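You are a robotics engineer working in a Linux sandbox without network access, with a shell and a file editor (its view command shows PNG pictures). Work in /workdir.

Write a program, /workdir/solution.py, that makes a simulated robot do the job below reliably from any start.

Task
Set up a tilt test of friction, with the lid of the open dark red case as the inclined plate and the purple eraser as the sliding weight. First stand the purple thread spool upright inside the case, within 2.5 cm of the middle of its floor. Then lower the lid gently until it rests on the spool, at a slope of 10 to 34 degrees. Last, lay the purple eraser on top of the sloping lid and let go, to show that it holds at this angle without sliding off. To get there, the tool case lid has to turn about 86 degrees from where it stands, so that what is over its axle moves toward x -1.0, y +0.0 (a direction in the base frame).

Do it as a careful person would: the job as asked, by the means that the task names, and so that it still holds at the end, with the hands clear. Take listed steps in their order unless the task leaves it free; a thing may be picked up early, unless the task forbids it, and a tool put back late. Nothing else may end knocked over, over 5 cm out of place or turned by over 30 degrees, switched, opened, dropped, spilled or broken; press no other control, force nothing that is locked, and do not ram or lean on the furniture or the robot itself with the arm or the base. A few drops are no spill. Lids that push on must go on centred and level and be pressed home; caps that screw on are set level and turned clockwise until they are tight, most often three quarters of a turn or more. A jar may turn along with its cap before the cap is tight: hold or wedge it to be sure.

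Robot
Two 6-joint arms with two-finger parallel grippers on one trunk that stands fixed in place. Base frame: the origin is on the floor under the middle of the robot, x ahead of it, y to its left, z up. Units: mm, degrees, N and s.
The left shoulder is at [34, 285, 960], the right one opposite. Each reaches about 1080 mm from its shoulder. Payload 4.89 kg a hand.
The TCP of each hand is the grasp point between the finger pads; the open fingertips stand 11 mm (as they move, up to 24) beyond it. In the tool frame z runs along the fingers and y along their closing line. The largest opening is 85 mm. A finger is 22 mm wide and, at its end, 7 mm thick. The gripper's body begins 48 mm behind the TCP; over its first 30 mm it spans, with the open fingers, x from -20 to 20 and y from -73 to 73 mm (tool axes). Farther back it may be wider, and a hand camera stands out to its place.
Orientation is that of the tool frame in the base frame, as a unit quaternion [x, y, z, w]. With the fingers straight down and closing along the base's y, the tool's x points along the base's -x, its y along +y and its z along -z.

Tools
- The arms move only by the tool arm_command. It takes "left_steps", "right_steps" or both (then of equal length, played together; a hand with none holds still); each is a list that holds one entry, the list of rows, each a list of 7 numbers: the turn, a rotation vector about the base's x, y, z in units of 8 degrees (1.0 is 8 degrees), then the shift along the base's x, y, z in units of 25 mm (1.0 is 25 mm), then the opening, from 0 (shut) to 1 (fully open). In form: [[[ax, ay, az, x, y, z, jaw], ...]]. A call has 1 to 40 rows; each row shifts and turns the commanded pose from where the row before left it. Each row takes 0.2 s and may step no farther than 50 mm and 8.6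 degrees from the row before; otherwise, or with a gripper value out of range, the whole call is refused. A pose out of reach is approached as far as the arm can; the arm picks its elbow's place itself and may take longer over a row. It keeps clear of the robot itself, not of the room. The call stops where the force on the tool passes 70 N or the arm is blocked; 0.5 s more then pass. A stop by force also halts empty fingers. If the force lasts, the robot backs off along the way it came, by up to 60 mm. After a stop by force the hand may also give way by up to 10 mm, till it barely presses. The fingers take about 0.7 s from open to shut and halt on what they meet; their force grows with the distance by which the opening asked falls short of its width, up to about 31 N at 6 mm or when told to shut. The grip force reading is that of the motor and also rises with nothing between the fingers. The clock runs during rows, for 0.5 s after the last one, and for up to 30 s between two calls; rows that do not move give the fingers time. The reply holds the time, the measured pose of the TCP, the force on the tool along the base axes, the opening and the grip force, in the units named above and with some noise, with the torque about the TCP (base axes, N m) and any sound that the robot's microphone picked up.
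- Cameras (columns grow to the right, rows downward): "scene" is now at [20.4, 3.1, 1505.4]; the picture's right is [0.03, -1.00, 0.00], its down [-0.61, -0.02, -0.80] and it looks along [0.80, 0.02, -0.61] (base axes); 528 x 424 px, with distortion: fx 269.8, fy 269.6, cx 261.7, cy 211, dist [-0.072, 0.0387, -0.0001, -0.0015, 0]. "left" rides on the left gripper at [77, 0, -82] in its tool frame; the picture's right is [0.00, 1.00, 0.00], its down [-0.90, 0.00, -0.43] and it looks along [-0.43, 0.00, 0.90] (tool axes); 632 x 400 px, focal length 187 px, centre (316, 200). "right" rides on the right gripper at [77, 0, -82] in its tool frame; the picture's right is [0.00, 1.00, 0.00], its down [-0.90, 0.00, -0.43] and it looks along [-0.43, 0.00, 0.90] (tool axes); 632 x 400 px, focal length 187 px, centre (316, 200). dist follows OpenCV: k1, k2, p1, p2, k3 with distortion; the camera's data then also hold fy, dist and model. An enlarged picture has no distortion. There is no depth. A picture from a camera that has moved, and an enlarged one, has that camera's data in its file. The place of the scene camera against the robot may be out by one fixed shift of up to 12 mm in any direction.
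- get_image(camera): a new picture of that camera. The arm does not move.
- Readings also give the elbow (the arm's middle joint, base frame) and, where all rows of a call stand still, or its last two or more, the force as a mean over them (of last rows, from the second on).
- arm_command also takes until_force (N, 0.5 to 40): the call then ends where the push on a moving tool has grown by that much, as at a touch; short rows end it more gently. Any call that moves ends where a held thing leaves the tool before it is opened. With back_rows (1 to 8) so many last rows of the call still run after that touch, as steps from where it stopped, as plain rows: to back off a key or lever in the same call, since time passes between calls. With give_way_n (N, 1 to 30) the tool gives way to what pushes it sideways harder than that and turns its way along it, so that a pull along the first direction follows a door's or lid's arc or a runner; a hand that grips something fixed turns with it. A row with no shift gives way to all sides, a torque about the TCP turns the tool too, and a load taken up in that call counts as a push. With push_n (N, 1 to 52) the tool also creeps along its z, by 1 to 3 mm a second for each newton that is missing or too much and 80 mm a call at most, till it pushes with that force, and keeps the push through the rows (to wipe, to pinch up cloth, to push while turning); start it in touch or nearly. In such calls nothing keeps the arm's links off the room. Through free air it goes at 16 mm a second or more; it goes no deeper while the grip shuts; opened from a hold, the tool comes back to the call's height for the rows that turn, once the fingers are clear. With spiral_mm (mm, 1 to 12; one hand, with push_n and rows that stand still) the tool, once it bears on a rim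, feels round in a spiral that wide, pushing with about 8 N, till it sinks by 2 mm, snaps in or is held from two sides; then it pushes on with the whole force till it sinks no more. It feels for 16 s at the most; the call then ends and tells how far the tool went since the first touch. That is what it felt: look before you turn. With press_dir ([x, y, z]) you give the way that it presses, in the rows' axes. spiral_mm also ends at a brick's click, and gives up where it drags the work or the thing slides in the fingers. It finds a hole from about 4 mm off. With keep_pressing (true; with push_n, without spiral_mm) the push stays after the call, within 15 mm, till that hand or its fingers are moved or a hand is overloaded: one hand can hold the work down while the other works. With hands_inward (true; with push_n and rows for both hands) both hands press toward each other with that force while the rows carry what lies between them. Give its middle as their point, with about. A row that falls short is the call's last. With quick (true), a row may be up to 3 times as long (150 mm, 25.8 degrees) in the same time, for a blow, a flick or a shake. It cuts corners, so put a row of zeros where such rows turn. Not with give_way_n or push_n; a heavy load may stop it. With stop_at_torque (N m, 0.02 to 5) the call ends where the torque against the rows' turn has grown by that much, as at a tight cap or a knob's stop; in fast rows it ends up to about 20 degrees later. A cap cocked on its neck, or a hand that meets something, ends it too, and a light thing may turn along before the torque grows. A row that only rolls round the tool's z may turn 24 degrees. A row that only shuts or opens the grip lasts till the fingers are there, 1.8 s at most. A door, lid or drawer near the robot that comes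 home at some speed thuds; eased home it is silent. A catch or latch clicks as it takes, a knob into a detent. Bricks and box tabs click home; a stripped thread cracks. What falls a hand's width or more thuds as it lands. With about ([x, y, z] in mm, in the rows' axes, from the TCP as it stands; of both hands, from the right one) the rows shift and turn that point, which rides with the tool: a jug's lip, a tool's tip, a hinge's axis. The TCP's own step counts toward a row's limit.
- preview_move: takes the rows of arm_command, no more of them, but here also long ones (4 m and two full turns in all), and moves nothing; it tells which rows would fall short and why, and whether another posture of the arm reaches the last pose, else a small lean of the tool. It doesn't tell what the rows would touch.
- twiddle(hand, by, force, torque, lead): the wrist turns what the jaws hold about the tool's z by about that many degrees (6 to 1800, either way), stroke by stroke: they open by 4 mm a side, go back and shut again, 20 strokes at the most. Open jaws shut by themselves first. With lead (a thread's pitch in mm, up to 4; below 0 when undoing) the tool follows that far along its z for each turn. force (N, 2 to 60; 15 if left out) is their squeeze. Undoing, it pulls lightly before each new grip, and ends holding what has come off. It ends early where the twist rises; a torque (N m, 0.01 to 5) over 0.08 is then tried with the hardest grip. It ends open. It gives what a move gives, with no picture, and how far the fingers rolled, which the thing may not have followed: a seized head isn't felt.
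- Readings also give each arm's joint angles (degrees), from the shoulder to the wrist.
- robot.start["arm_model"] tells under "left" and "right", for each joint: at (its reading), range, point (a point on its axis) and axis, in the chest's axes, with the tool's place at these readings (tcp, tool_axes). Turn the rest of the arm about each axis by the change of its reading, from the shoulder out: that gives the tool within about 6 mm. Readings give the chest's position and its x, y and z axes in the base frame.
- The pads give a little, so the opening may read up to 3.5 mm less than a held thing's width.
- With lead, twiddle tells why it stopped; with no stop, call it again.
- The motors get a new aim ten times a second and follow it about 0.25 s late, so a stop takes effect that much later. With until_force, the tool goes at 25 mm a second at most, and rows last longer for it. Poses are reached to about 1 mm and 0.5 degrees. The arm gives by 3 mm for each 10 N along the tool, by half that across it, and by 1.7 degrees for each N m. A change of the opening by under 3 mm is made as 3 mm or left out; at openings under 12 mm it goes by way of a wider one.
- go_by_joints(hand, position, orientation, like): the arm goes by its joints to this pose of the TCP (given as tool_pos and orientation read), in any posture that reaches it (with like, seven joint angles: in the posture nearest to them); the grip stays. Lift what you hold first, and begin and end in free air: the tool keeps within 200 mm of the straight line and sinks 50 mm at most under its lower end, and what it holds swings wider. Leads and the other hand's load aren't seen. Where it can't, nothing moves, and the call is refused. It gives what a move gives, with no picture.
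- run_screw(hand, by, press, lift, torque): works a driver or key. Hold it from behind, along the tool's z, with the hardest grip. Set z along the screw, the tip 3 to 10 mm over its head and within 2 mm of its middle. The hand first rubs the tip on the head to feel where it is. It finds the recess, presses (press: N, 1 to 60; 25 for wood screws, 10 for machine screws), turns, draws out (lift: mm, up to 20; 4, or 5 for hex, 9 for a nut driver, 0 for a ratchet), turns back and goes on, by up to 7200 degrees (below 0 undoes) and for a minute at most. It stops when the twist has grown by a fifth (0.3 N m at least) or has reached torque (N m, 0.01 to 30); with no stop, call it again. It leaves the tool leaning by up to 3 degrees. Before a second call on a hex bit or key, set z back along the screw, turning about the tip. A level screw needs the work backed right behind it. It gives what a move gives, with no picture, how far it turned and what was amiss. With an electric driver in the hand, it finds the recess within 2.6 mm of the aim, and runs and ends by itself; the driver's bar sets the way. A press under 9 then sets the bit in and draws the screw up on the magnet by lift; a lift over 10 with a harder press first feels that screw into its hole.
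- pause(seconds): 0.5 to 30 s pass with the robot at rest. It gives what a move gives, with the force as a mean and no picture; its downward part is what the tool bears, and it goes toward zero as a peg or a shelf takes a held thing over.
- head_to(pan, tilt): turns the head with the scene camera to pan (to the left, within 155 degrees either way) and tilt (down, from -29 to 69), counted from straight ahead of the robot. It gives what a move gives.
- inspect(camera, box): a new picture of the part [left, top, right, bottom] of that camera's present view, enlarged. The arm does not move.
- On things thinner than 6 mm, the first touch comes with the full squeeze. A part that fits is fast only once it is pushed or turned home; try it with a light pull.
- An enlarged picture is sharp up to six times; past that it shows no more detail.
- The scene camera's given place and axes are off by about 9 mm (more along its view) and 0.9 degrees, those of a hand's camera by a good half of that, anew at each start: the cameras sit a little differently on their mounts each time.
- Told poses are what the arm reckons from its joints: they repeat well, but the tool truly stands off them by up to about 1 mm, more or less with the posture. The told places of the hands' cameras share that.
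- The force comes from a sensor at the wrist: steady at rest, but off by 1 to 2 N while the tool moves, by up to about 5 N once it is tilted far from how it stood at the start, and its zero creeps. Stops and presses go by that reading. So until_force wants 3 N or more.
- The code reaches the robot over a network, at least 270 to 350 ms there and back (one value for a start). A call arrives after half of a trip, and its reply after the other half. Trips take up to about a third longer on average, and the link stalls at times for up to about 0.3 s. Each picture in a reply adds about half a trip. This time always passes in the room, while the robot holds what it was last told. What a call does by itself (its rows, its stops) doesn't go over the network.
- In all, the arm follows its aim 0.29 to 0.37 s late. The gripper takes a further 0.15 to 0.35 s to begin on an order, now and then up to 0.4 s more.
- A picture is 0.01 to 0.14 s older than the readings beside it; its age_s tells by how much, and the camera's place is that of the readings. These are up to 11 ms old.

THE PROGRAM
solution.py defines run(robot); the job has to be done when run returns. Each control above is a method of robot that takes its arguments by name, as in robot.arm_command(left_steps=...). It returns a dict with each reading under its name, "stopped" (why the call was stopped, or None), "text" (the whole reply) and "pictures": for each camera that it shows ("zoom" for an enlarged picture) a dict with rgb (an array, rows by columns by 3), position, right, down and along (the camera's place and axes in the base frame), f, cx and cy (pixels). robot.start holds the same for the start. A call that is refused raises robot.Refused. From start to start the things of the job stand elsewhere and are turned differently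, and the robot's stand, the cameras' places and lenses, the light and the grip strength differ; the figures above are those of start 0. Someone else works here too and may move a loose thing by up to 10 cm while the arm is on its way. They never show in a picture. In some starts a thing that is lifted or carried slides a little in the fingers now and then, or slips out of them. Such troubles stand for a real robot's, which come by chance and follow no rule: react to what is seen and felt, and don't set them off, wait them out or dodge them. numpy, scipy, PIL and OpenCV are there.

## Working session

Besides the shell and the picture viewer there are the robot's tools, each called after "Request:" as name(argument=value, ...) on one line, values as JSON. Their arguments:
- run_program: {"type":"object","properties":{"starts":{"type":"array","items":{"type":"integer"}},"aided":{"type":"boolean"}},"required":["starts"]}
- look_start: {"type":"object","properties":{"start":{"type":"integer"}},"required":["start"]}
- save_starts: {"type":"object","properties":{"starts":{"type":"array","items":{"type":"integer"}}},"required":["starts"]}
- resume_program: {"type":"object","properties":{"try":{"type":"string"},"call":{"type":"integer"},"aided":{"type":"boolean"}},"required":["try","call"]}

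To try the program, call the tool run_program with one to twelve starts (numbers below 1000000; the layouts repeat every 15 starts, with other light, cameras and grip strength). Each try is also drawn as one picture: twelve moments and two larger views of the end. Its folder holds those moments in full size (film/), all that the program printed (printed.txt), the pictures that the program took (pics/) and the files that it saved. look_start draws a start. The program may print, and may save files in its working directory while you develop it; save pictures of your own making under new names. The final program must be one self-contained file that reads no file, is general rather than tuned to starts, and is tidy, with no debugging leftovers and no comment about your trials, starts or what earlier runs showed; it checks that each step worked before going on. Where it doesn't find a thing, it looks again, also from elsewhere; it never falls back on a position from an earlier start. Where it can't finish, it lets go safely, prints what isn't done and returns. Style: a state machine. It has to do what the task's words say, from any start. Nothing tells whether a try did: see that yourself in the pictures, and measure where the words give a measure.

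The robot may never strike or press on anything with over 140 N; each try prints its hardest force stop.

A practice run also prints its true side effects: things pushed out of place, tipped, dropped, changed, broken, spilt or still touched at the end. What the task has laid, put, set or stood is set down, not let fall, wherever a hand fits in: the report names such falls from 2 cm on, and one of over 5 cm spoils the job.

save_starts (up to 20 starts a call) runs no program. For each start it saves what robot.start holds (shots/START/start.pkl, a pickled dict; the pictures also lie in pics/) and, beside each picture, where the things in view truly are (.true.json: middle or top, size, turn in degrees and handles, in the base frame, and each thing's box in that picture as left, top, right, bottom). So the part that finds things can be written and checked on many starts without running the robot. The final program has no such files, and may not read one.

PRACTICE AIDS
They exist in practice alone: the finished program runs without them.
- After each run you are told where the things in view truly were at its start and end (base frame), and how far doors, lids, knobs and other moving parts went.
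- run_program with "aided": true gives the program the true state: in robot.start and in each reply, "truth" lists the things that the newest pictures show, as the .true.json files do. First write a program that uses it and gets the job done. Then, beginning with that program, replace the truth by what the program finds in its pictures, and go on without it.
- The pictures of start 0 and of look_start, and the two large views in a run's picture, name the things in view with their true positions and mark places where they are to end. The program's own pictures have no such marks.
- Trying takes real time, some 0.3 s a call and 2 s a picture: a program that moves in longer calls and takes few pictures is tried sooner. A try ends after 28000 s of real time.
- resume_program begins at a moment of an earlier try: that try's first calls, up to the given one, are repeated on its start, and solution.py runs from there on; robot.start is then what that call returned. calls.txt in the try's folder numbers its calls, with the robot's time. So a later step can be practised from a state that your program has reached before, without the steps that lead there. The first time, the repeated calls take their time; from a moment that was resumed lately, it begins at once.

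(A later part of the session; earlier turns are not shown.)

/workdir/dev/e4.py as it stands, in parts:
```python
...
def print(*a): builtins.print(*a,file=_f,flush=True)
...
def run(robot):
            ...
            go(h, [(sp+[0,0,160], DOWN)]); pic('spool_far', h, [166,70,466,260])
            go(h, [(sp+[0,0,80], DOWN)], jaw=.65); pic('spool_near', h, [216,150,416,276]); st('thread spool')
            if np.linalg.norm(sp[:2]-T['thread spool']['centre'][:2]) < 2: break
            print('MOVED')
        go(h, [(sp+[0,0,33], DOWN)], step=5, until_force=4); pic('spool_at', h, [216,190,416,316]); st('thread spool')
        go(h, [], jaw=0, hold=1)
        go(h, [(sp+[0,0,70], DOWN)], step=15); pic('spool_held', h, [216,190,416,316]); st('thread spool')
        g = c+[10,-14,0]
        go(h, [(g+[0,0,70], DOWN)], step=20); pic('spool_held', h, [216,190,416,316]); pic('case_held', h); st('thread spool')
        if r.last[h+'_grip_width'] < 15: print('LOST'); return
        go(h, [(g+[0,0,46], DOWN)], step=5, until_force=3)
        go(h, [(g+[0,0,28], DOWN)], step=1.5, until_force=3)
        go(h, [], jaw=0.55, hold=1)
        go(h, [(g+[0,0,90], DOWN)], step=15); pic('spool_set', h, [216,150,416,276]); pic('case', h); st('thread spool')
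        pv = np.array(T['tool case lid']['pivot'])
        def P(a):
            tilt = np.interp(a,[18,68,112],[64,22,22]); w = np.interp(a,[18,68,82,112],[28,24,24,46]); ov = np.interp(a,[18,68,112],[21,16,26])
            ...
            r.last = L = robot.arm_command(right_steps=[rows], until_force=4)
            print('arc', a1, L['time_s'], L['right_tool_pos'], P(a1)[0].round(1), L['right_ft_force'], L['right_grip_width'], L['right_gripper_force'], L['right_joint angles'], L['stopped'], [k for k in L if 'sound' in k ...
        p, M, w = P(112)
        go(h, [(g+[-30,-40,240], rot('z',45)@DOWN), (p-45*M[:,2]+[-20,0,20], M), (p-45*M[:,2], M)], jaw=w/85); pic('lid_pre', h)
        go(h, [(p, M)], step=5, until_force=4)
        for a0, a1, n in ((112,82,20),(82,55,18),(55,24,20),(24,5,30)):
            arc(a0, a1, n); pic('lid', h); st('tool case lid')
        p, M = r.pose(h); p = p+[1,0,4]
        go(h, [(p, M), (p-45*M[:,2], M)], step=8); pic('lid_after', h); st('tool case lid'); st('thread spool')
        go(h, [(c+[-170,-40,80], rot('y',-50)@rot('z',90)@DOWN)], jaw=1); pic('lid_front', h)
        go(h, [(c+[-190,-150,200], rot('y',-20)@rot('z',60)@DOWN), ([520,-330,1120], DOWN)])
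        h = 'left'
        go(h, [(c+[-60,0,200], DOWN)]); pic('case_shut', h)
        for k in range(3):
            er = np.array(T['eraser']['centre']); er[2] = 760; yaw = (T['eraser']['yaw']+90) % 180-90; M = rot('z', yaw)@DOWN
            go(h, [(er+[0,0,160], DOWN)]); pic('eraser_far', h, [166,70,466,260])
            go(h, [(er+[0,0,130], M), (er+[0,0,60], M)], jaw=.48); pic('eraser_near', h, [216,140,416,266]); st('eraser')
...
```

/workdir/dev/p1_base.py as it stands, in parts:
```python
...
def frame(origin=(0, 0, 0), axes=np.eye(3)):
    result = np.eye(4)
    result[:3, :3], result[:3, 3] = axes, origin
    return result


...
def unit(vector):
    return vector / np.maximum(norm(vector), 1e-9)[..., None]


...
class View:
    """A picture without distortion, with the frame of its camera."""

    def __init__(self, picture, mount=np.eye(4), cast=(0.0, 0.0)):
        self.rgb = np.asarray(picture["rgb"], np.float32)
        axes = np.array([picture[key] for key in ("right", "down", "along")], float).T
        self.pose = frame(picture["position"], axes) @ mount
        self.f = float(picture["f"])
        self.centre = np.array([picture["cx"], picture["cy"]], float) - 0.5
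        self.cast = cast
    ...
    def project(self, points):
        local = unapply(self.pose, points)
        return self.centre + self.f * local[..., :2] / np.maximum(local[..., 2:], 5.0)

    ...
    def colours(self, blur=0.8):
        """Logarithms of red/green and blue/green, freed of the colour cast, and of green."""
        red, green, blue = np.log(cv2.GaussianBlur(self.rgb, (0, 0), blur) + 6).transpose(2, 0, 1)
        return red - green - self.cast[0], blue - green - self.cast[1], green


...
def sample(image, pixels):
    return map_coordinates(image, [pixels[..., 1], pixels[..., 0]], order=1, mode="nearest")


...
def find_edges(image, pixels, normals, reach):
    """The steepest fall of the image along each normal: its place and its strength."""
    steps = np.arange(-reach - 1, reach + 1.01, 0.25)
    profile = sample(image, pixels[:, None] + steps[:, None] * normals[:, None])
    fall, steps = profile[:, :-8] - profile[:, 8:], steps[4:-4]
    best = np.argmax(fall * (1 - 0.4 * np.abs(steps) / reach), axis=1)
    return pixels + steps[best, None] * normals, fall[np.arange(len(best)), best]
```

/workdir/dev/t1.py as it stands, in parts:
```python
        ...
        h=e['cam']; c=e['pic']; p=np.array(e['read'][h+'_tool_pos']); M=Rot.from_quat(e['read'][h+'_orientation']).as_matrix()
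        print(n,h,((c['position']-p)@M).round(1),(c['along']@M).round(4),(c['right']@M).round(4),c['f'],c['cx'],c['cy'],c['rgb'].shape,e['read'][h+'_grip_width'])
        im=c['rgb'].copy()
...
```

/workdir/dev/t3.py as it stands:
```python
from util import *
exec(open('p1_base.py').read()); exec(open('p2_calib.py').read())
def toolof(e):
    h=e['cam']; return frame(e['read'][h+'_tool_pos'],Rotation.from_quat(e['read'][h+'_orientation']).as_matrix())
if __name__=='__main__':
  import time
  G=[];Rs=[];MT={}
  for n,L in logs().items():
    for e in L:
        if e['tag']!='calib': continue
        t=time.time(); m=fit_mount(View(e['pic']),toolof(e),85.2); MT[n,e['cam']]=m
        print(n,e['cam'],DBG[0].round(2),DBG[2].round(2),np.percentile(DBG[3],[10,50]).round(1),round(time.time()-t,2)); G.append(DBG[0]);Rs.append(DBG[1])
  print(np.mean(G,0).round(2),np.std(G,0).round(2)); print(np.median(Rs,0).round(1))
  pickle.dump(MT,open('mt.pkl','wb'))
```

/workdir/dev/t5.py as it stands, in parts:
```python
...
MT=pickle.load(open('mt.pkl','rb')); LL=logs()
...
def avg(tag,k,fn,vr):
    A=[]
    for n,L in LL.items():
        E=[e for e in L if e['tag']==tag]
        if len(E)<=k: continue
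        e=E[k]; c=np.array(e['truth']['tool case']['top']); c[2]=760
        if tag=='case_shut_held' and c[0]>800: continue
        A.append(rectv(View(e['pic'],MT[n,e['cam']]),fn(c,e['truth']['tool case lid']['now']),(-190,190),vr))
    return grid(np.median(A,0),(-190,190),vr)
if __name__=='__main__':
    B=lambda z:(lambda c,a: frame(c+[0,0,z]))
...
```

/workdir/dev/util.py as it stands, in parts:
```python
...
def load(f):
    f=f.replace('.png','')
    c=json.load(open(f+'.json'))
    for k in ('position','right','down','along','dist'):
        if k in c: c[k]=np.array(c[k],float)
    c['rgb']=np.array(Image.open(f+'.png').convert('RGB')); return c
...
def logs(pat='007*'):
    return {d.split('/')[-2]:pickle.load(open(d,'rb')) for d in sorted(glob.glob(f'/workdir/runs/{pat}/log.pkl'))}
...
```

View /tmp/a.png

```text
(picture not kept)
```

```bash
cd /workdir/dev; cat > t6.py <<'EOF'
from t5 import *
im=avg('case',1,lambda c,a: frame(c+[0,0,22]),(-105,105)).astype(np.float32)
g=-cv2.GaussianBlur(cv2.medianBlur(im[...,1],5),(0,0),1)
H=np.array([[-87,0],[-86.5,40],[-85,80],[-83,120],[-81,145],[-77,160],[-72,172],[-66,179],[-58,181],[-30,179],[0,176.5],[30,172],[55,168],[70,164],[79,157],[82,148],[83,125]])
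T=unit(np.gradient(H,axis=0)); N=np.c_[-T[:,1],T[:,0]]
O=[]
for s in (1,-1):
    px=np.c_[(H[:,1]*s+190)*2.4,(H[:,0]+105)*2.4]; e,_=find_edges(g,px,np.c_[N[:,1]*s,N[:,0]],8)
    O.append(np.c_[e[:,1]/2.4-105,(e[:,0]/2.4-190)*s])
print(np.mean(O,0).round(1).tolist()); print(np.abs(O[0]-O[1]).max(1).round(1))
def at(v,P):
    c=v.colours(2.0); p=v.project(np.array([P],float)); return np.array([sample(k,p)[0] for k in c])
np.set_printoptions(precision=2,suppress=True,linewidth=200)
for n,L in LL.items():
    G=lambda t,k=0:[e for e in L if e['tag']==t][k]
    for e in (G('tile',0),G('case',1),G('eraser_far',-1)):
        v=View(e['pic'],MT.get((n,e['cam']),np.eye(4))); a,b,g=v.colours(1.5)
        tb=(a-b>.12)&(a+b<.45)&(g>3.8)&(v.rgb.max(2)<250); t=np.array([np.median(k[tb]) for k in (a,b,g)])
        pu=(b-a>.1)&(a>.3)&(b>.7)&(g>3.2); ca=(a>.45)&(b>-0.05)&~pu
        print(n[9:],e['cam'][0],'table',t,'purple',np.array([np.median(k[pu]) for k in (a,b,g)]) if pu.any() else None,'case b-a 50/99',np.percentile((b-a)[ca],[50,99]) if ca.any() else None, 'white',at(v,np.array(e['truth']['thread spool']['centre'])+[8,0,21]) if e['cam']=='right' else '')
EOF
python3 t6.py
```

```text
[[-87.5, 0.0], [-87.1, 40.0], [-85.6, 80.0], [-83.5, 120.0], [-81.4, 145.1], [-76.9, 160.0], [-72.3, 172.2], [-66.3, 179.5], [-58.0, 180.7], [-30.0, 178.5], [-0.0, 176.1], [30.1, 172.7], [55.0, 167.9], [70.1, 164.3], [78.5, 156.6], [82.1, 148.0], [83.2, 125.0]]
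[0.  0.  0.4 0.4 0.4 3.  2.6 1.3 1.2 0.9 1.2 1.2 0.8 1.5 0.5 0.8 0.3]
0 s table [ 0.2  -0.23  4.82] purple [0.88 1.16 3.51] case b-a 50/99 [-0.87  0.04] white 
0 r table [ 0.19 -0.19  5.11] purple [0.74 1.07 3.8 ] case b-a 50/99 [-0.74 -0.4 ] white [ 0.02 -0.04  4.93]
0 l table [ 0.22 -0.23  5.13] purple [0.54 0.78 4.35] case b-a 50/99 [-0.87  0.22] white 
1 s table [ 0.24 -0.26  4.75] purple [0.93 1.17 3.61] case b-a 50/99 [-1.15 -0.03] white 
1 r table [ 0.12 -0.16  5.04] purple [0.7  1.05 3.79] case b-a 50/99 [-0.68 -0.36] white [-0.01 -0.04  4.87]
1 l table [ 0.22 -0.25  4.91] purple [0.67 0.93 3.89] case b-a 50/99 [-1.08  0.11] white 
10 s table [ 0.13 -0.07  4.99] purple [0.59 1.12 4.08] case b-a 50/99 [-0.36 -0.02] white 
10 r table [ 0.13 -0.06  5.18] purple [0.5  0.93 4.19] case b-a 50/99 [-0.33  0.04] white [-0.    0.06  5.13]
10 l table [ 0.17 -0.09  5.09] purple [0.48 0.91 4.23] case b-a 50/99 [-0.5  -0.24] white 
11 s table [ 0.24 -0.18  4.61] purple [0.61 0.76 3.33] case b-a 50/99 [-0.94  0.29] white 
11 r table [ 0.24 -0.21  5.02] purple [0.88 1.06 3.57] case b-a 50/99 [-0.7  -0.28] white [ 0.12 -0.13  4.54]
11 l table [ 0.19 -0.19  5.21] purple [0.48 0.76 4.39] case b-a 50/99 [-1.04  0.01] white 
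12 s table [ 0.3  -0.24  4.52] purple [0.94 1.09 3.33] case b-a 50/99 [-1.1   0.19] white 
12 r table [ 0.25 -0.21  4.73] purple [0.88 1.17 3.47] case b-a 50/99 [-0.98 -0.45] white [ 0.07 -0.03  4.7 ]
12 l table [ 0.23 -0.27  4.6 ] purple [0.84 1.2  3.47] case b-a 50/99 [-0.91 -0.07] white 
14 s table [ 0.22 -0.19  4.85] purple [0.86 1.09 3.65] case b-a 50/99 [-1.21  0.09] white 
14 r table [ 0.2  -0.15  5.16] purple [0.76 1.01 3.65] case b-a 50/99 [-0.62 -0.33] white [ 0.11 -0.1   4.53]
14 l table [ 0.21 -0.24  5.12] purple None case b-a 50/99 [-0.79 -0.44] white 
3 s table [ 0.18 -0.17  4.84] purple [0.69 1.05 3.5 ] case b-a 50/99 [-0.91  0.07] white 
3 r table [ 0.17 -0.13  5.07] purple [0.61 1.02 3.49] case b-a 50/99 [-0.56 -0.18] white [ 0.02 -0.    4.36]
3 l table [ 0.16 -0.14  5.22] purple [0.37 0.72 4.65] case b-a 50/99 [-0.49  0.01] white 
5 s table [ 0.3  -0.3   4.63] purple [1.03 1.19 3.34] case b-a 50/99 [-1.14  0.19] white 
5 r table [ 0.23 -0.25  4.74] purple [0.75 0.97 3.78] case b-a 50/99 [-0.97 -0.47] white [ 0.09 -0.09  4.76]
5 l table [ 0.26 -0.3   4.65] purple [0.86 1.15 3.49] case b-a 50/99 [-0.99  0.15] white 
7 s table [ 0.21 -0.24  4.72] purple [0.82 1.16 3.7 ] case b-a 50/99 [-0.69 -0.45] white 
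7 r table [ 0.18 -0.17  5.07] purple [0.59 0.9  4.15] case b-a 50/99 [-0.62 -0.37] white [ 0.04 -0.04  5.05]
7 l table [ 0.18 -0.18  4.99] purple [0.57 0.93 4.07] case b-a 50/99 [-0.74 -0.39] white 
9 s table [ 0.22 -0.21  4.79] purple [0.96 1.27 3.4 ] case b-a 50/99 [-0.89 -0.26] white 
9 r table [ 0.18 -0.17  5.08] purple [0.78 1.19 3.64] case b-a 50/99 [-0.67 -0.37] white [-0.02  0.    4.92]
9 l table [ 0.21 -0.19  5.03] purple [0.54 0.83 4.17] case b-a 50/99 [-1.02 -0.38] white 
```

```bash
cd /workdir/dev; cat > s1_geometry.py <<'EOF'
"""Tilt test of friction: prop the case's lid on the spool and lay the eraser on it.

Units are mm, degrees and N. A frame is a 4 x 4 matrix; unless said otherwise it
is given in the robot's base frame. The job itself is the state machine `Job`.
"""
import itertools
from collections import Counter
from dataclasses import dataclass, replace
from enum import Enum

import cv2
import numpy as np
from scipy.ndimage import map_coordinates
from scipy.optimize import least_squares, minimize
from scipy.spatial.transform import Rotation

# ------------------------------------------------------------------ geometry

X, Y, Z = np.eye(3)


def turn(axis, degrees=1.0):
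    return Rotation.from_rotvec(np.asarray(axis, float) * degrees, degrees=True).as_matrix()


def turn_between(start, end):
    """The rotation vector that takes the axes of one frame to those of another."""
    return Rotation.from_matrix(end[:3, :3] @ start[:3, :3].T).as_rotvec(degrees=True)


def frame(origin=(0, 0, 0), axes=np.eye(3)):
    result = np.eye(4)
    result[:3, :3], result[:3, 3] = axes, origin
    return result


def place(pose):
    return pose[:3, 3]


def shifted(pose, shift):
    return frame(place(pose) + shift, pose[:3, :3])


def backed(pose, distance):
    """A tool pose drawn back along the fingers."""
    return pose @ frame(-distance * Z)


def apply(pose, points):
    return np.asarray(points, float) @ pose[:3, :3].T + place(pose)


def unapply(pose, points):
    return (np.asarray(points, float) - place(pose)) @ pose[:3, :3]


def norm(vector):
    return np.linalg.norm(vector, axis=-1)


def unit(vector):
    return vector / np.maximum(norm(vector), 1e-9)[..., None]


def ramp(value, low, high):
    return np.clip((value - low) / (high - low), 0, 1)


def block(xs, ys, zs):
    return np.array(list(itertools.product(xs, ys, zs)), float)


def layer(outline, z):
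    return np.c_[outline, np.full(len(outline), float(z))]


def rings(*radii_and_heights, count=24):
    angles = np.linspace(0, 2 * np.pi, count, endpoint=False)
    circle = np.c_[np.cos(angles), np.sin(angles)]
    return np.vstack([layer(radius * circle, z) for radius, z in radii_and_heights])


DOWN = turn(Y, 180)


def attitude(pose):
    """A tool's lean from straight down (rotation vector) and its yaw."""
    fingers = pose[:3, 2]
    lean = unit(np.cross(-Z, fingers)) * np.degrees(np.arccos(np.clip(-fingers[2], -1, 1)))
    flat = turn(-lean) @ pose[:3, :3] @ DOWN
    return lean, np.degrees(np.arctan2(flat[1, 0], flat[0, 0]))


def blend(start, end, count):
    """Tool poses from after start up to end; the yaw never wraps round the wrist's stop."""
    ends = [np.r_[place(pose), attitude(pose)[0], attitude(pose)[1]] for pose in (start, end)]
    return [frame(v[:3], turn(v[3:6]) @ turn(Z, v[6]) @ DOWN) for v in np.linspace(*ends, count + 1)[1:]]


EOF
cat > s2_models.py <<'EOF'
# ------------------------------------------------------------------ the things' shapes

HALF_OUTLINE = np.array([
    [-87.4, 20], [-86.5, 60], [-84.6, 100], [-81.4, 145], [-77.0, 160], [-72.3, 172.2], [-66.3, 179.5],
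    [-58.0, 180.7], [0.0, 176.1], [30.0, 172.7], [70.0, 164.5], [78.5, 156.6], [82.1, 148], [83.2, 125]])
OUTLINE = np.vstack([HALF_OUTLINE, HALF_OUTLINE[::-1] * [1, -1]])
OUTLINE_NORMALS = unit(np.roll(OUTLINE, -1, axis=0) - OUTLINE)[:, ::-1] * [-1, 1]
FLOOR_Z, RIM_Z, HINGE_X = 3.0, 22.0, 88.0
LID_SKIRT, LID_LINING, LID_PANEL, LID_TOP = 8.0, 10.2, 13.2, 15.0  # heights over the lid's rim


def outside_outline(points):
    """How far points lie outside the outline of the case or lid (below 0 inside)."""
    return np.max(points[..., :2] @ OUTLINE_NORMALS.T - np.sum(OUTLINE * OUTLINE_NORMALS, axis=1), axis=-1)


@dataclass(frozen=True)
class Case:
    """The case's middle on the table, its turn and its lid's angle."""
    x: float
    y: float
    z: float
    yaw: float
    angle: float

    @property
    def base(self):
        """On the table under the middle of the floor, x toward the hinge."""
        return frame([self.x, self.y, self.z], turn(Z, self.yaw))

    @property
    def lid(self):
        """In the middle of the lid's rim, z out of its top."""
        return self.base @ frame([HINGE_X, 0, RIM_Z], turn(Y, self.angle)) @ frame([-HINGE_X, 0, 0])

    def solids(self):
        tray = np.vstack([layer(OUTLINE, RIM_Z), layer(OUTLINE, 1)])
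        lid = np.vstack([layer(OUTLINE, 0), layer(OUTLINE, LID_SKIRT), layer(OUTLINE * [0.92, 0.96], LID_TOP)])
        return apply(self.base, tray), apply(self.lid, lid)

    def clearance(self, points):
        """The least distance of any of these points from the walls and the lid."""
        tray, lid = unapply(self.base, points), unapply(self.lid, points)
        walls = np.c_[np.abs(outside_outline(tray) + 2) - 2, tray[:, 2] - RIM_Z]
        plate = np.c_[outside_outline(lid) - 3, np.abs(lid[:, 2] - LID_TOP / 2) - LID_TOP / 2]
        return float(norm(np.maximum(np.vstack([walls, plate]), 0)).min())

    def shift_from(self, other):
        return float(norm(np.vstack(self.solids()) - np.vstack(other.solids())).max())


@dataclass(frozen=True, eq=False)
class Stance:
    """A way for a thing to rest on a surface."""
    axes: np.ndarray   # the thing's axes in those of the surface
    height: float      # of its middle
    period: float      # the turn after which it looks the same; 0 if it is round
    grips: tuple       # (direction of closing in degrees, width there, cost)
    leans: tuple       # of the hand about the closing line, toward its camera
    slides: tuple      # of the grip along the thing
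    tip_gap: float     # from the fingertips down to the surface


@dataclass(frozen=True, eq=False)
class Shape:
    """A purple and white thing: a stack of convex parts along one of its axes."""
    name: str
    axis: int
    parts: tuple
    stances: tuple

    @property
    def corners(self):
        return np.vstack([corners for corners, _ in self.parts])


PURPLE, WHITE = 1, 2
SPOOL_RADIUS, SPOOL_HEIGHT = 14.0, 43.0
UPRIGHT = Stance(np.eye(3), SPOOL_HEIGHT / 2, 0, tuple((way, 28, 0) for way in range(0, 180, 15)),
                 (0, 15, -15), (0,), 8.0)
LYING = Stance(turn(Y, 90), SPOOL_RADIUS, 180, ((90, 27, 0),), (32, 24), (0,), 2.5)
FLAT = Stance(np.eye(3), 6.0, 360, ((90, 22, 0), (0, 61, 60)), (0, 7, 14, -14, 28, -28), (0, -9, 9, -18, 18), 1.0)
ON_EDGE = Stance(turn(X, 90), 11.0, 360, ((90, 12, 0), (0, 61, 60)), FLAT.leans, FLAT.slides, 3.0)
SPOOL = Shape("spool", 2, (
    (rings((13.8, -21.3), (13.8, -18), (12.6, -15.5)), WHITE),
    (rings((12.8, -15.5), (12.8, 15.5)), PURPLE),
    (rings((12.6, 15.5), (13.8, 18), (13.8, 21.3)), WHITE)), (UPRIGHT, LYING))
ERASER = Shape("eraser", 0, (
    (block((-30.5, -29.5), (-10.5, 10.5), (-5.6, 5.6)), WHITE),
    (block((-29.5, 9), (-11, 11), (-6, 6)), PURPLE),
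    (block((9, 30.5), (-10.5, 10.5), (-5.6, 5.6)), WHITE)), (FLAT, ON_EDGE))


@dataclass(frozen=True, eq=False)
class Sighting:
    """A thing at rest; `foot` lies on its surface, under its middle."""
    shape: Shape
    stance: Stance
    surface: str
    foot: np.ndarray
    quality: float

    @property
    def pose(self):
        return self.foot @ frame(self.stance.height * Z, self.stance.axes)

    def shift_from(self, other):
        """How far the middle or the ends have gone since another sighting."""
        if self.stance is not other.stance:
            return np.inf
        swing = norm(np.cross(self.foot[:3, 0], other.foot[:3, 0])) if self.stance.period else 0
        return float(norm(place(self.foot) - place(other.foot)) + 20 * swing)


def slope_on_spool(offset):
    """The lid's angle on a spool that stands so far from the floor's middle toward the hinge."""
    run, rise = HINGE_X - offset - SPOOL_RADIUS, FLOOR_Z + SPOOL_HEIGHT - RIM_Z
    return np.degrees(np.arctan2(rise, run) - np.arcsin(LID_LINING / np.hypot(run, rise)))


# ------------------------------------------------------------------ the gripper's shape

WIDEST = 85.0


def tip_reach(opening):
    """How far the fingertips stand beyond the TCP."""
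    return float(np.interp(opening, [0, 22, 42, 55, 70, 85], [24.5, 24.3, 22.4, 20.2, 16.4, 11.3]))


def gripper_solids(opening):
    """Convex pieces that enclose the fingers and the palm (tool frame)."""
    y, z = opening / 2, tip_reach(opening)
    finger = [
        block((-11, 11), (y, y + 7.5), (z, z - 38)),
        block((-9, 9), (y + 6, y + 16), (z - 12, z - 44)),
        np.vstack([block((-19, 19), (y + 1, y + 20), (z - 37, z - 48)), block((-20, 20), (4, 22), (-72, -84))]),
        np.vstack([block((-14, 14), (y + 14, y + 33), (z - 42, z - 56)), block((-14, 14), (52, 73), (-84, -96))])]
    return finger + [piece * [1, -1, 1] for piece in finger] + [block((-32, 32), (-40, 40), (-56, -96))]


def hand_points(opening):
    """Points spread through the gripper, its camera and the wrist (tool frame)."""
    pieces = gripper_solids(opening) + [block((40, 98), (-24, 24), (-74, -115))]
    spread = [(piece[i] + piece[j]) / 2 for piece in pieces for i in range(8) for j in range(i + 1)]
    return np.vstack([spread, rings(*[(48, -back) for back in range(100, 260, 20)], count=12)])


EOF
cat > s3_vision.py <<'EOF'
# ------------------------------------------------------------------ pictures

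TABLE_TINT = np.array([0.19, -0.19])  # log red/green and log blue/green of the wood in white light


def fill(image, pixels, value):
    hull = cv2.convexHull(np.round(np.clip(pixels, -2e4, 2e4) * 16).astype(np.int32))
    cv2.fillConvexPoly(image, hull, value, shift=4)


def sample(image, pixels):
    return map_coordinates(image, [pixels[..., 1], pixels[..., 0]], order=1, mode="nearest")


def find_edges(image, pixels, normals, reach):
    """The steepest fall of the image along each normal: its place and its strength."""
    steps = np.arange(-reach - 1, reach + 1.01, 0.25)
    profile = sample(image, pixels[:, None] + steps[:, None] * normals[:, None])
    fall, steps = profile[:, :-8] - profile[:, 8:], steps[4:-4]
    best = np.argmax(fall * (1 - 0.4 * (steps / reach) ** 2), axis=1)
    return pixels + steps[best, None] * normals, fall[np.arange(len(best)), best]


def climb(gain, start, steps, rounds=250):
    """The values near start with the highest gain."""
    simplex = np.vstack([start, start + np.diag(steps)])
    options = {"initial_simplex": simplex, "xatol": 0.1, "fatol": np.inf, "maxfev": rounds}
    return minimize(lambda values: -gain(values), start, method="Nelder-Mead", options=options).x


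class View:
    """A picture without distortion, with the frame of its camera."""

    def __init__(self, picture, mount=np.eye(4), cast=(0.0, 0.0)):
        self.rgb = np.asarray(picture["rgb"], np.float32)
        axes = np.array([picture[key] for key in ("right", "down", "along")], float).T
        self.pose = frame(picture["position"], axes) @ mount
        self.f = float(picture["f"])
        self.centre = np.array([picture["cx"], picture["cy"]], float) - 0.5
        self.hidden = np.zeros(self.rgb.shape[:2], np.uint8)
        self.smooth = cv2.GaussianBlur(self.rgb, (0, 0), 0.8)
        red, self.light, blue = np.log(self.smooth + 6).transpose(2, 0, 1)
        self.red, self.blue = red - self.light - float(cast[0]), blue - self.light - float(cast[1])

    def project(self, points):
        local = unapply(self.pose, points)
        return self.centre + self.f * local[..., :2] / np.maximum(local[..., 2:], 5.0)

    def scale_at(self, point):
        """Pixels to the mm."""
        return self.f / max(unapply(self.pose, point)[2], 5.0)

    def on_plane(self, pixel, plane, height=0.0):
        """Where a pixel's ray passes at some height over a plane, in that plane's frame."""
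        eye = unapply(plane, place(self.pose))
        ray = plane[:3, :3].T @ self.pose[:3, :3] @ np.r_[(pixel - self.centre) / self.f, 1]
        return eye + ray * (height - eye[2]) / min(ray[2], -1e-3)

    def hide(self, solids):
        for corners in solids:
            fill(self.hidden, self.project(corners), 1)

    def shows(self, pixels):
        near_hidden = cv2.dilate(self.hidden, np.ones((9, 9), np.uint8))
        return map_coordinates(near_hidden, [pixels[..., 1], pixels[..., 0]], order=0, cval=1) == 0

    def cast_over_wood(self, pixels):
        """The colour cast that is left in the picture, given pixels on the bare table."""
        return np.array([np.median(sample(image, pixels)) for image in (self.red, self.blue)]) - TABLE_TINT

    def dark_red(self):
        return np.minimum.reduce([ramp(self.red + self.blue, 0.25, 0.55), ramp(self.red - self.blue, -0.05, 0.15),
                                  ramp(self.red, 0.25, 0.45)])

    def purple(self):
        return np.minimum.reduce([ramp(self.blue - 0.85 * self.red, 0.02, 0.14), ramp(self.red, 0.02, 0.12),
                                  ramp(self.smooth[..., 2] - self.smooth[..., 1], 8, 22), ramp(self.blue, 0.1, 0.26)])

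    def white(self):
        return np.minimum.reduce([ramp(np.abs(self.red - self.blue), 0.3, 0.18), ramp(self.light, 3.3, 3.8),
                                  ramp(np.abs(self.red + self.blue), 0.4, 0.2)])


def fit_mount(view, tool, opening):
    """The correction to a hand camera's told frame, from how it sees its own open pads."""
    y, z = opening / 2, tip_reach(opening)
    lines = [([x, y, z], X, Z) for x in np.linspace(-6, 6, 10)]
    lines += [([-10.7, y, z - back], Z, -X) for back in np.linspace(5, 30, 16)]
    lines += [([9.6, y + out, z - 1.4], Y, X + Z) for out in np.linspace(2, 5.5, 6)]
    lines += [(np.multiply(point, [1, -1, 1]), along, out) for point, along, out in lines]
    points, along, out = (np.array(column, float) for column in zip(*lines))
    points, along, out = apply(tool, points), apply(tool, points + along), apply(tool, points + out)
    pixels = view.project(points)
    normals = unit(view.project(along) - pixels)[:, ::-1] * [1, -1]
    normals *= np.sign(np.sum(normals * (view.project(out) - pixels), axis=1))[:, None]

    dark = -np.sqrt(view.smooth[..., 0])
    soft = cv2.GaussianBlur(dark, (0, 0), 2.5)
    across = np.arange(-15, 15.1, 1.5)
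    shifts = block(across, across, np.arange(-32, 32.1, 2))
    tried = view.project(points - (shifts @ view.pose[:3, :3].T)[:, None])
    contrast = np.minimum(sample(soft, tried - 5 * normals) - sample(soft, tried + 5 * normals), 5)
    best = np.r_[shifts[np.argmax(contrast.sum(axis=1))], 0, 0, 0]

    def seen(values):
        return view.project(apply(view.pose, unapply(view.pose @ frame(values[:3], turn(values[3:])), points)))

    def misses(values):
        return np.r_[np.sum((seen(values) - edges) * normals, axis=1), 8 * values[3:]]

    for reach in (8, 4, 3):
        edges, strength = find_edges(dark, seen(best), normals, reach)
        best = least_squares(misses, best, loss="soft_l1", f_scale=0.7).x
    agree = (np.abs(misses(best)[:-3]) < 1.2) & (strength > 0.3)
    return frame(best[:3], turn(best[3:])) if agree.mean() > 0.8 else None


def case_silhouette(view, case):
    """Points on the visible outline of the case, as weights of its corners, and their normals."""
    solids = [view.project(solid).astype(np.float32) for solid in case.solids()]
    pixels, weights, normals = np.vstack(solids), [], []
    for first, own, other in ((0, *solids), (len(solids[0]), *solids[::-1])):
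        hull, cover = first + cv2.convexHull(own, returnPoints=False).ravel(), cv2.convexHull(other)
        for a, b in zip(hull, np.roll(hull, -1)):
            run = pixels[b] - pixels[a]
            count = min(int(norm(run) / 5 + 0.5), 40)
            for share in (np.arange(count) + 0.5) / max(count, 1):
                if cv2.pointPolygonTest(cover, (pixels[a] + share * run).tolist(), True) < -1:
                    weights.append(np.bincount([a, b], [1 - share, share], len(pixels)))
                    normals.append(unit(run)[::-1] * [1, -1])
    weights, normals = np.reshape(weights, (-1, len(pixels))), np.reshape(normals, (-1, 2))
    shown = view.shows(weights @ pixels)
    return weights[shown], normals[shown]


def fit_case(view, guess, **doubts):
    """The case as this view shows it, or None. Doubts name the free values and how unsure each is."""
    names, spreads = list(doubts), np.array(list(doubts.values()), float)
    start = np.array([getattr(guess, name) for name in names])
    red = view.dark_red()
    reward = (2 * red - 1) * (view.hidden == 0)
    relief = np.clip(view.red + view.blue, 0, 0.8) - view.light

    def case(values):
        return replace(guess, **dict(zip(names, values)))

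    def cover(values):
        mask = np.zeros_like(view.hidden)
        for solid in case(values).solids():
            fill(mask, view.project(solid), 1)
        return mask

    def outline(values):
        return weights @ view.project(np.vstack(case(values).solids()))

    def misses(values):
        return np.r_[np.sum((outline(values) - edges) * normals, axis=1) * sharp, 3 * (values - start) / spreads]

    best = climb(lambda values: np.sum(reward * cover(values)), start, spreads, rounds=200)
    for reach in (8, 4, 3):
        weights, normals = case_silhouette(view, case(best))
        if len(weights) < 30:
            return None
        edges, strength = find_edges(relief, outline(best), normals, reach)
        sharp = strength > 0.2
        best = least_squares(misses, best, loss="cauchy", f_scale=reach / 4).x
    agree = np.mean(sharp & (np.abs(misses(best)[:len(sharp)]) < 2.5))
    redness = np.mean(red[(cover(best) > 0) & (view.hidden == 0)])
    global DBG; DBG = agree, redness, len(sharp)
    return case(best) if agree > 0.6 and redness > 0.45 else None


def spot_case(view):
    """A first guess of the open case: the largest dark red patch, its distance told by its width."""
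    patches = cv2.morphologyEx((view.dark_red() > 0.5).astype(np.uint8), cv2.MORPH_CLOSE, np.ones((3, 3)))
    patches = cv2.morphologyEx(patches, cv2.MORPH_OPEN, np.ones((7, 7)))
    count, _, stats, centres = cv2.connectedComponentsWithStats(cv2.dilate(patches, np.ones((9, 1))))
    if count < 2:
        return None
    index = 1 + np.argmax(stats[1:, cv2.CC_STAT_AREA])
    depth = view.f * np.ptp(OUTLINE[:, 1]) / stats[index, cv2.CC_STAT_WIDTH]
    x, y, z = apply(view.pose, depth * np.r_[(centres[index] - view.centre) / view.f, 1])
    return Case(x - 60, y, z - 60, 0.0, 105.0) if depth < 2000 else None


class Patch:
    """The part of a view round one point, for matching a thing's colours against it."""
    SCALE, SIZE = 2.0, 240

    def __init__(self, view, point):
        self.view = view
        self.zoom = self.SCALE / view.scale_at(point)
        self.offset = self.SIZE / 2 - self.zoom * view.project(point)
        self.shown = self.cut((view.hidden == 0).astype(np.float32))
        lettering = cv2.getStructuringElement(cv2.MORPH_ELLIPSE, (13, 13))
        self.purple = cv2.morphologyEx(self.cut(view.purple()) * self.shown, cv2.MORPH_CLOSE, lettering)
        self.white = np.minimum(self.cut(view.white()), 1 - self.purple)
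        self.rewards = {PURPLE: (2 * self.purple - 1) * self.shown, WHITE: (self.white - 0.5) * self.shown}

    def cut(self, image):
        return cv2.warpAffine(image, np.c_[self.zoom * np.eye(2), self.offset], (self.SIZE, self.SIZE))

    def draw(self, shape, pose):
        eye = unapply(pose, place(self.view.pose))[shape.axis]
        labels = np.zeros((self.SIZE, self.SIZE), np.uint8)

        def distance(part):
            span = part[0][:, shape.axis]
            return max(span.min() - eye, eye - span.max())

        for corners, colour in sorted(shape.parts, key=distance, reverse=True):
            fill(labels, self.zoom * self.view.project(apply(pose, corners)) + self.offset, colour)
        return labels

    def gain(self, shape, pose):
        labels = self.draw(shape, pose)
        return float(sum(reward[labels == colour].sum() for colour, reward in self.rewards.items()))

    def quality(self, shape, pose):
        """From 0 to 1: how well the thing in this pose explains the colours."""
        labels = self.draw(shape, pose)
        purple, white = (labels == PURPLE) * self.shown, (labels == WHITE) * self.shown
        near = cv2.dilate(labels, np.ones((41, 41))) > 0
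        overlap = np.sum(purple * self.purple) / (np.maximum(purple, self.purple * self.shown)[near].sum() + 20)
        return float(overlap * (0.7 + 0.3 * np.sum(white * self.white) / (white.sum() + 1)))


def fit_resting(view, shape, pixel, surface, plane):
    """The best way for the thing to rest on this plane with its purple at this pixel."""
    patch, fits = Patch(view, apply(plane, view.on_plane(pixel, plane, 12))), []
    for stance in shape.stances:
        def sighting(values, stance=stance):
            foot = plane @ frame([*values[:2], 0], turn(Z, values[2] if stance.period else 0))
            return Sighting(shape, stance, surface, foot, 0.0)

        def gain(values):
            return patch.gain(shape, sighting(values).pose)

        middle = view.on_plane(pixel, plane, stance.height)
        to_purple = stance.axes @ shape.parts[1][0].mean(axis=0)
        starts = [np.r_[(middle - turn(Z, yaw) @ to_purple)[:2], yaw] for yaw in range(0, stance.period or 1, 15)]
        rough = [climb(gain, start, [3, 3, 8], rounds=30) for start in sorted(starts, key=gain)[-4:]]
        best = climb(gain, max(rough, key=gain), [2, 2, 4], rounds=120)
        fits.append((gain(best), sighting(best)))
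    found = max(fits, key=lambda fit: fit[0])[1]
    return replace(found, quality=patch.quality(shape, found.pose))


def surface_at(view, pixel, case):
    """The name and frame of the surface that a small thing at this pixel rests on."""
    if case.angle < 45 and outside_outline(view.on_plane(pixel, case.lid, LID_PANEL + 8)) < 0:
        return "lid", case.lid @ frame(LID_PANEL * Z)
    if outside_outline(view.on_plane(pixel, case.base, RIM_Z)) < 0:
        return "floor", case.base @ frame(FLOOR_Z * Z)
    return "table", case.base


def find_things(view, shape, case):
    """Sightings of this shape within the arms' part of the table, best first."""
    mask = ((view.purple() > 0.5) & (view.hidden == 0)).astype(np.uint8)
    _, _, stats, centres = cv2.connectedComponentsWithStats(cv2.morphologyEx(mask, cv2.MORPH_CLOSE, np.ones((3, 3))))
    found = []
    for index in 1 + np.argsort(-stats[1:, cv2.CC_STAT_AREA])[:8]:
        surface, plane = surface_at(view, centres[index], case)
        point = apply(plane, view.on_plane(centres[index], plane, 12))
        area = stats[index, cv2.CC_STAT_AREA] / view.scale_at(point) ** 2
        if not (60 < area < 3500 and 300 < point[0] < 1000 and abs(point[1]) < 750):
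            continue
        fits = {kind: fit_resting(view, kind, centres[index], surface, plane) for kind in (SPOOL, ERASER)}
        if fits[shape].quality > max(0.45, max(fit.quality for fit in fits.values()) - 0.03):
            found.append(fits[shape])
    return sorted(found, key=lambda sighting: -sighting.quality)


def fit_held(view, shape, tool, held):
    """The held thing's frame in the tool's, allowing for a slide between the pads; None if unseen."""
    patch = Patch(view, place(tool @ held))

    def slid(values):
        return frame(place(held) + values[:3], turn(Y, values[3]) @ held[:3, :3])

    def gain(values):
        return patch.gain(shape, tool @ slid(values)) - np.abs(values) @ [4, 4, 4, 6]

    best = np.zeros(4)
    for steps in ([4, 1, 6, 8], [-2, -1, 2, -5]):
        best = climb(gain, best, steps)
    return slid(best) if patch.quality(shape, tool @ slid(best)) > 0.5 else None


def choose_spool_spot(view, case):
    """The place on the floor (case frame) with the most margin from the case's contents,
    from the edge of the allowed circle, and from too flat a lid."""
    reach = np.arange(-60, 61.0)
    grid = block(reach, reach, [FLOOR_Z + 3]).reshape(len(reach), len(reach), 3)
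    pixels = view.project(apply(case.base, grid))
    light = sample(view.light, pixels)
    taken = (sample(view.dark_red(), pixels) < 0.3) | (light > np.median(light) + 1.1)
    taken = cv2.morphologyEx((taken & view.shows(pixels)).astype(np.uint8), cv2.MORPH_OPEN, np.ones((3, 3)))
    room = cv2.distanceTransform(1 - taken, cv2.DIST_L2, 5) - SPOOL_RADIUS
    margin = np.minimum.reduce([room, SPOT_TOLERANCE - norm(grid[..., :2]),
                                4.2 * (slope_on_spool(grid[..., 0]) - SLOPES[0])])
    return grid.reshape(-1, 3)[np.argmax(margin), :2]


EOF
cat > t7.py <<'EOF'
from util import *
import time,sys
SPOT_TOLERANCE=25;SLOPES=(10,34)
for f in ('s1_geometry','s2_models','s3_vision'): exec(open(f+'.py').read())
np.set_printoptions(precision=1,suppress=True,linewidth=200)
def toolof(e):
    h=e['cam']; return frame(e['read'][h+'_tool_pos'],Rotation.from_quat(e['read'][h+'_orientation']).as_matrix())
LL=logs(); CAL={}
def truecase(e):
    c=e['truth']['tool case']['top']; return Case(c[0],c[1],760,0,e['truth']['tool case lid']['now'])
for n,L in LL.items():
    for e in L:
        if e['tag']=='calib':
            v=View(e['pic']); CAL[n,e['cam']]=(fit_mount(v,toolof(e),85.2), v.cast_over_wood(block(range(150,480,10),range(20,250,10),[0])[:,:2]))
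    e=L[1]; v=View(e['pic']); CAL[n,'scene']=(np.eye(4), v.cast_over_wood(v.project(apply(truecase(e).base,block(range(-200,-120,10),range(-200,200,20),[0])))))
def viewof(n,e):
    v=View(e['pic'],*CAL[n,e['cam']])
    if e['cam']!='scene': v.hide([apply(toolof(e),s) for s in gripper_solids(e['read'][e['cam']+'_grip_width'])])
    return v
def report(R):
    for k,a in R.items():
        bad=[x for x in a if isinstance(x,str)]; a=np.array([x for x in a if not isinstance(x,str)])
        print(k,len(a),bad); 
        if len(a): print('    mean',a.mean(0),'min',a.min(0),'max',a.max(0))
if __name__=='__main__':
  R={}; rng=np.random.default_rng(0)
  for n,L in LL.items():
    cnt=Counter()
    for e in L:
        tag=e['tag']; cnt[tag]+=1; key=tag+str(cnt[tag]); T=truecase(e); t=time.time()
        if key=='tile2' or tag in('case','case_held','lid_pre','lid','lid_after','case_shut','case_shut_held','end'):
            v=viewof(n,e)
            D=dict(x=20,y=20,z=20,yaw=3) if key=='case1' else dict(x=20,y=20,z=20,yaw=3,angle=5) if key=='tile2' else dict(angle=4) if tag in ('lid','lid_after') else dict(x=8,y=8,yaw=2) if tag in ('case','case_held') else dict(x=8,y=8,yaw=2,angle=3)
            g=replace(T,**{k:getattr(T,k)+rng.normal()*s*.7 for k,s in D.items()})
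            c=fit_case(v,g,**D)
            R.setdefault(key,[]).append(n[4:]+str(np.round(DBG,2).tolist()) if c is None else [c.x-T.x,c.y-T.y,c.z-T.z,c.yaw,c.angle-T.angle,DBG[0]*100,DBG[1]*100,time.time()-t])
            if key=='case1' and c: R.setdefault('spot',[]).append(choose_spool_spot(v,c))
  report(R)
EOF
python3 t7.py
```

```text
tile2 10 []
    mean [ 2.1 -0.5  5.4  0.1 -1.6 99.  92.3  0.1] min [-10.4 -25.7 -11.8  -0.6  -4.9  95.3  91.1   0.1] max [ 20.   15.2  31.3   0.9   2.  100.   93.    0.1]
case1 10 []
    mean [ 1.2 -0.4 -1.8 -0.   0.  99.1 87.5  0.1] min [-0.2 -1.7 -3.9 -0.2  0.  96.4 82.5  0.1] max [  3.    1.1  -0.6   0.1   0.  100.   90.    0.1]
spot 10 []
    mean [  9.8 -13.4] min [  9. -15.] max [ 10. -13.]
case_held1 10 []
    mean [ 0.  -1.   0.  -0.   0.  93.5 79.6  0.1] min [-0.8 -1.7  0.  -0.2  0.  87.6 67.3  0.1] max [ 0.8 -0.1  0.   0.2  0.  98.8 85.1  0.1]
case2 10 []
    mean [ 0.  -1.   0.  -0.   0.  95.2 81.3  0.1] min [-0.8 -2.7  0.  -0.2  0.  86.9 69.7  0.1] max [  0.9   0.1   0.    0.1   0.  100.   86.2   0.1]
lid_pre1 10 []
    mean [ 2.8 -0.8  0.  -0.4 -1.  94.3 84.1  0.1] min [ 0.1 -3.2  0.  -1.  -1.5 90.8 75.6  0.1] max [ 4.7  0.6  0.   0.3  0.2 97.2 87.9  0.1]
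lid1 10 []
    mean [ 0.   0.   0.   0.  -2.1 84.8 76.8  0. ] min [ 0.   0.   0.   0.  -8.  69.4 63.4  0. ] max [ 0.   0.   0.   0.  -0.5 95.1 82.9  0. ]
lid2 10 []
    mean [  0.    0.    0.    0.  -13.5  83.4  74.4   0. ] min [  0.    0.    0.    0.  -63.6  60.6  54.1   0. ] max [ 0.   0.   0.   0.   2.1 99.1 83.   0. ]
lid3 9 ['start12[0.57, 0.68, 81.0]']
    mean [  0.    0.    0.    0.  -12.9  80.1  67.6   0. ] min [  0.    0.    0.    0.  -18.7  65.2  59.2   0. ] max [ 0.   0.   0.   0.   0.1 91.7 77.8  0. ]
lid4 10 []
    mean [  0.    0.    0.    0.  -11.7  80.6  69.2   0. ] min [  0.    0.    0.    0.  -15.8  63.7  61.8   0. ] max [ 0.   0.   0.   0.  -0.6 92.2 74.4  0. ]
lid_after1 10 []
    mean [ 0.   0.   0.   0.  -9.3 87.6 74.1  0. ] min [  0.    0.    0.    0.  -17.3  80.8  68.9   0. ] max [ 0.   0.   0.   0.   0.2 96.  79.7  0. ]
case_shut1 10 []
    mean [  1.    0.2   0.   -0.   -0.4 100.   96.5   0. ] min [ -1.2  -1.7   0.   -0.2  -1.  100.   93.4   0. ] max [  2.5   1.6   0.    0.4   0.  100.   97.4   0.1]
case_shut_held1 10 []
    mean [ 1.1  0.6  0.   0.1 -0.6 91.5 93.2  0.1] min [-0.5 -1.1  0.  -0.2 -1.  87.2 84.2  0. ] max [  2.8   1.7   0.    0.6   0.1 100.   98.7   0.1]
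case_shut2 8 []
    mean [ 1.3  0.3  0.   0.1 -0.4 93.  94.9  0.1] min [-0.3 -1.3  0.  -0.1 -1.2 84.6 94.1  0. ] max [ 3.   1.6  0.   0.4  0.1 98.7 95.5  0.1]
end1 8 []
    mean [ 5.8  1.3  0.   0.1 -1.2 93.9 90.8  0.1] min [-14.9 -24.7   0.   -0.7 -13.3  86.2  85.8   0. ] max [ 26.5  15.7   0.    1.1   3.4 100.   93.8   0.1]
```

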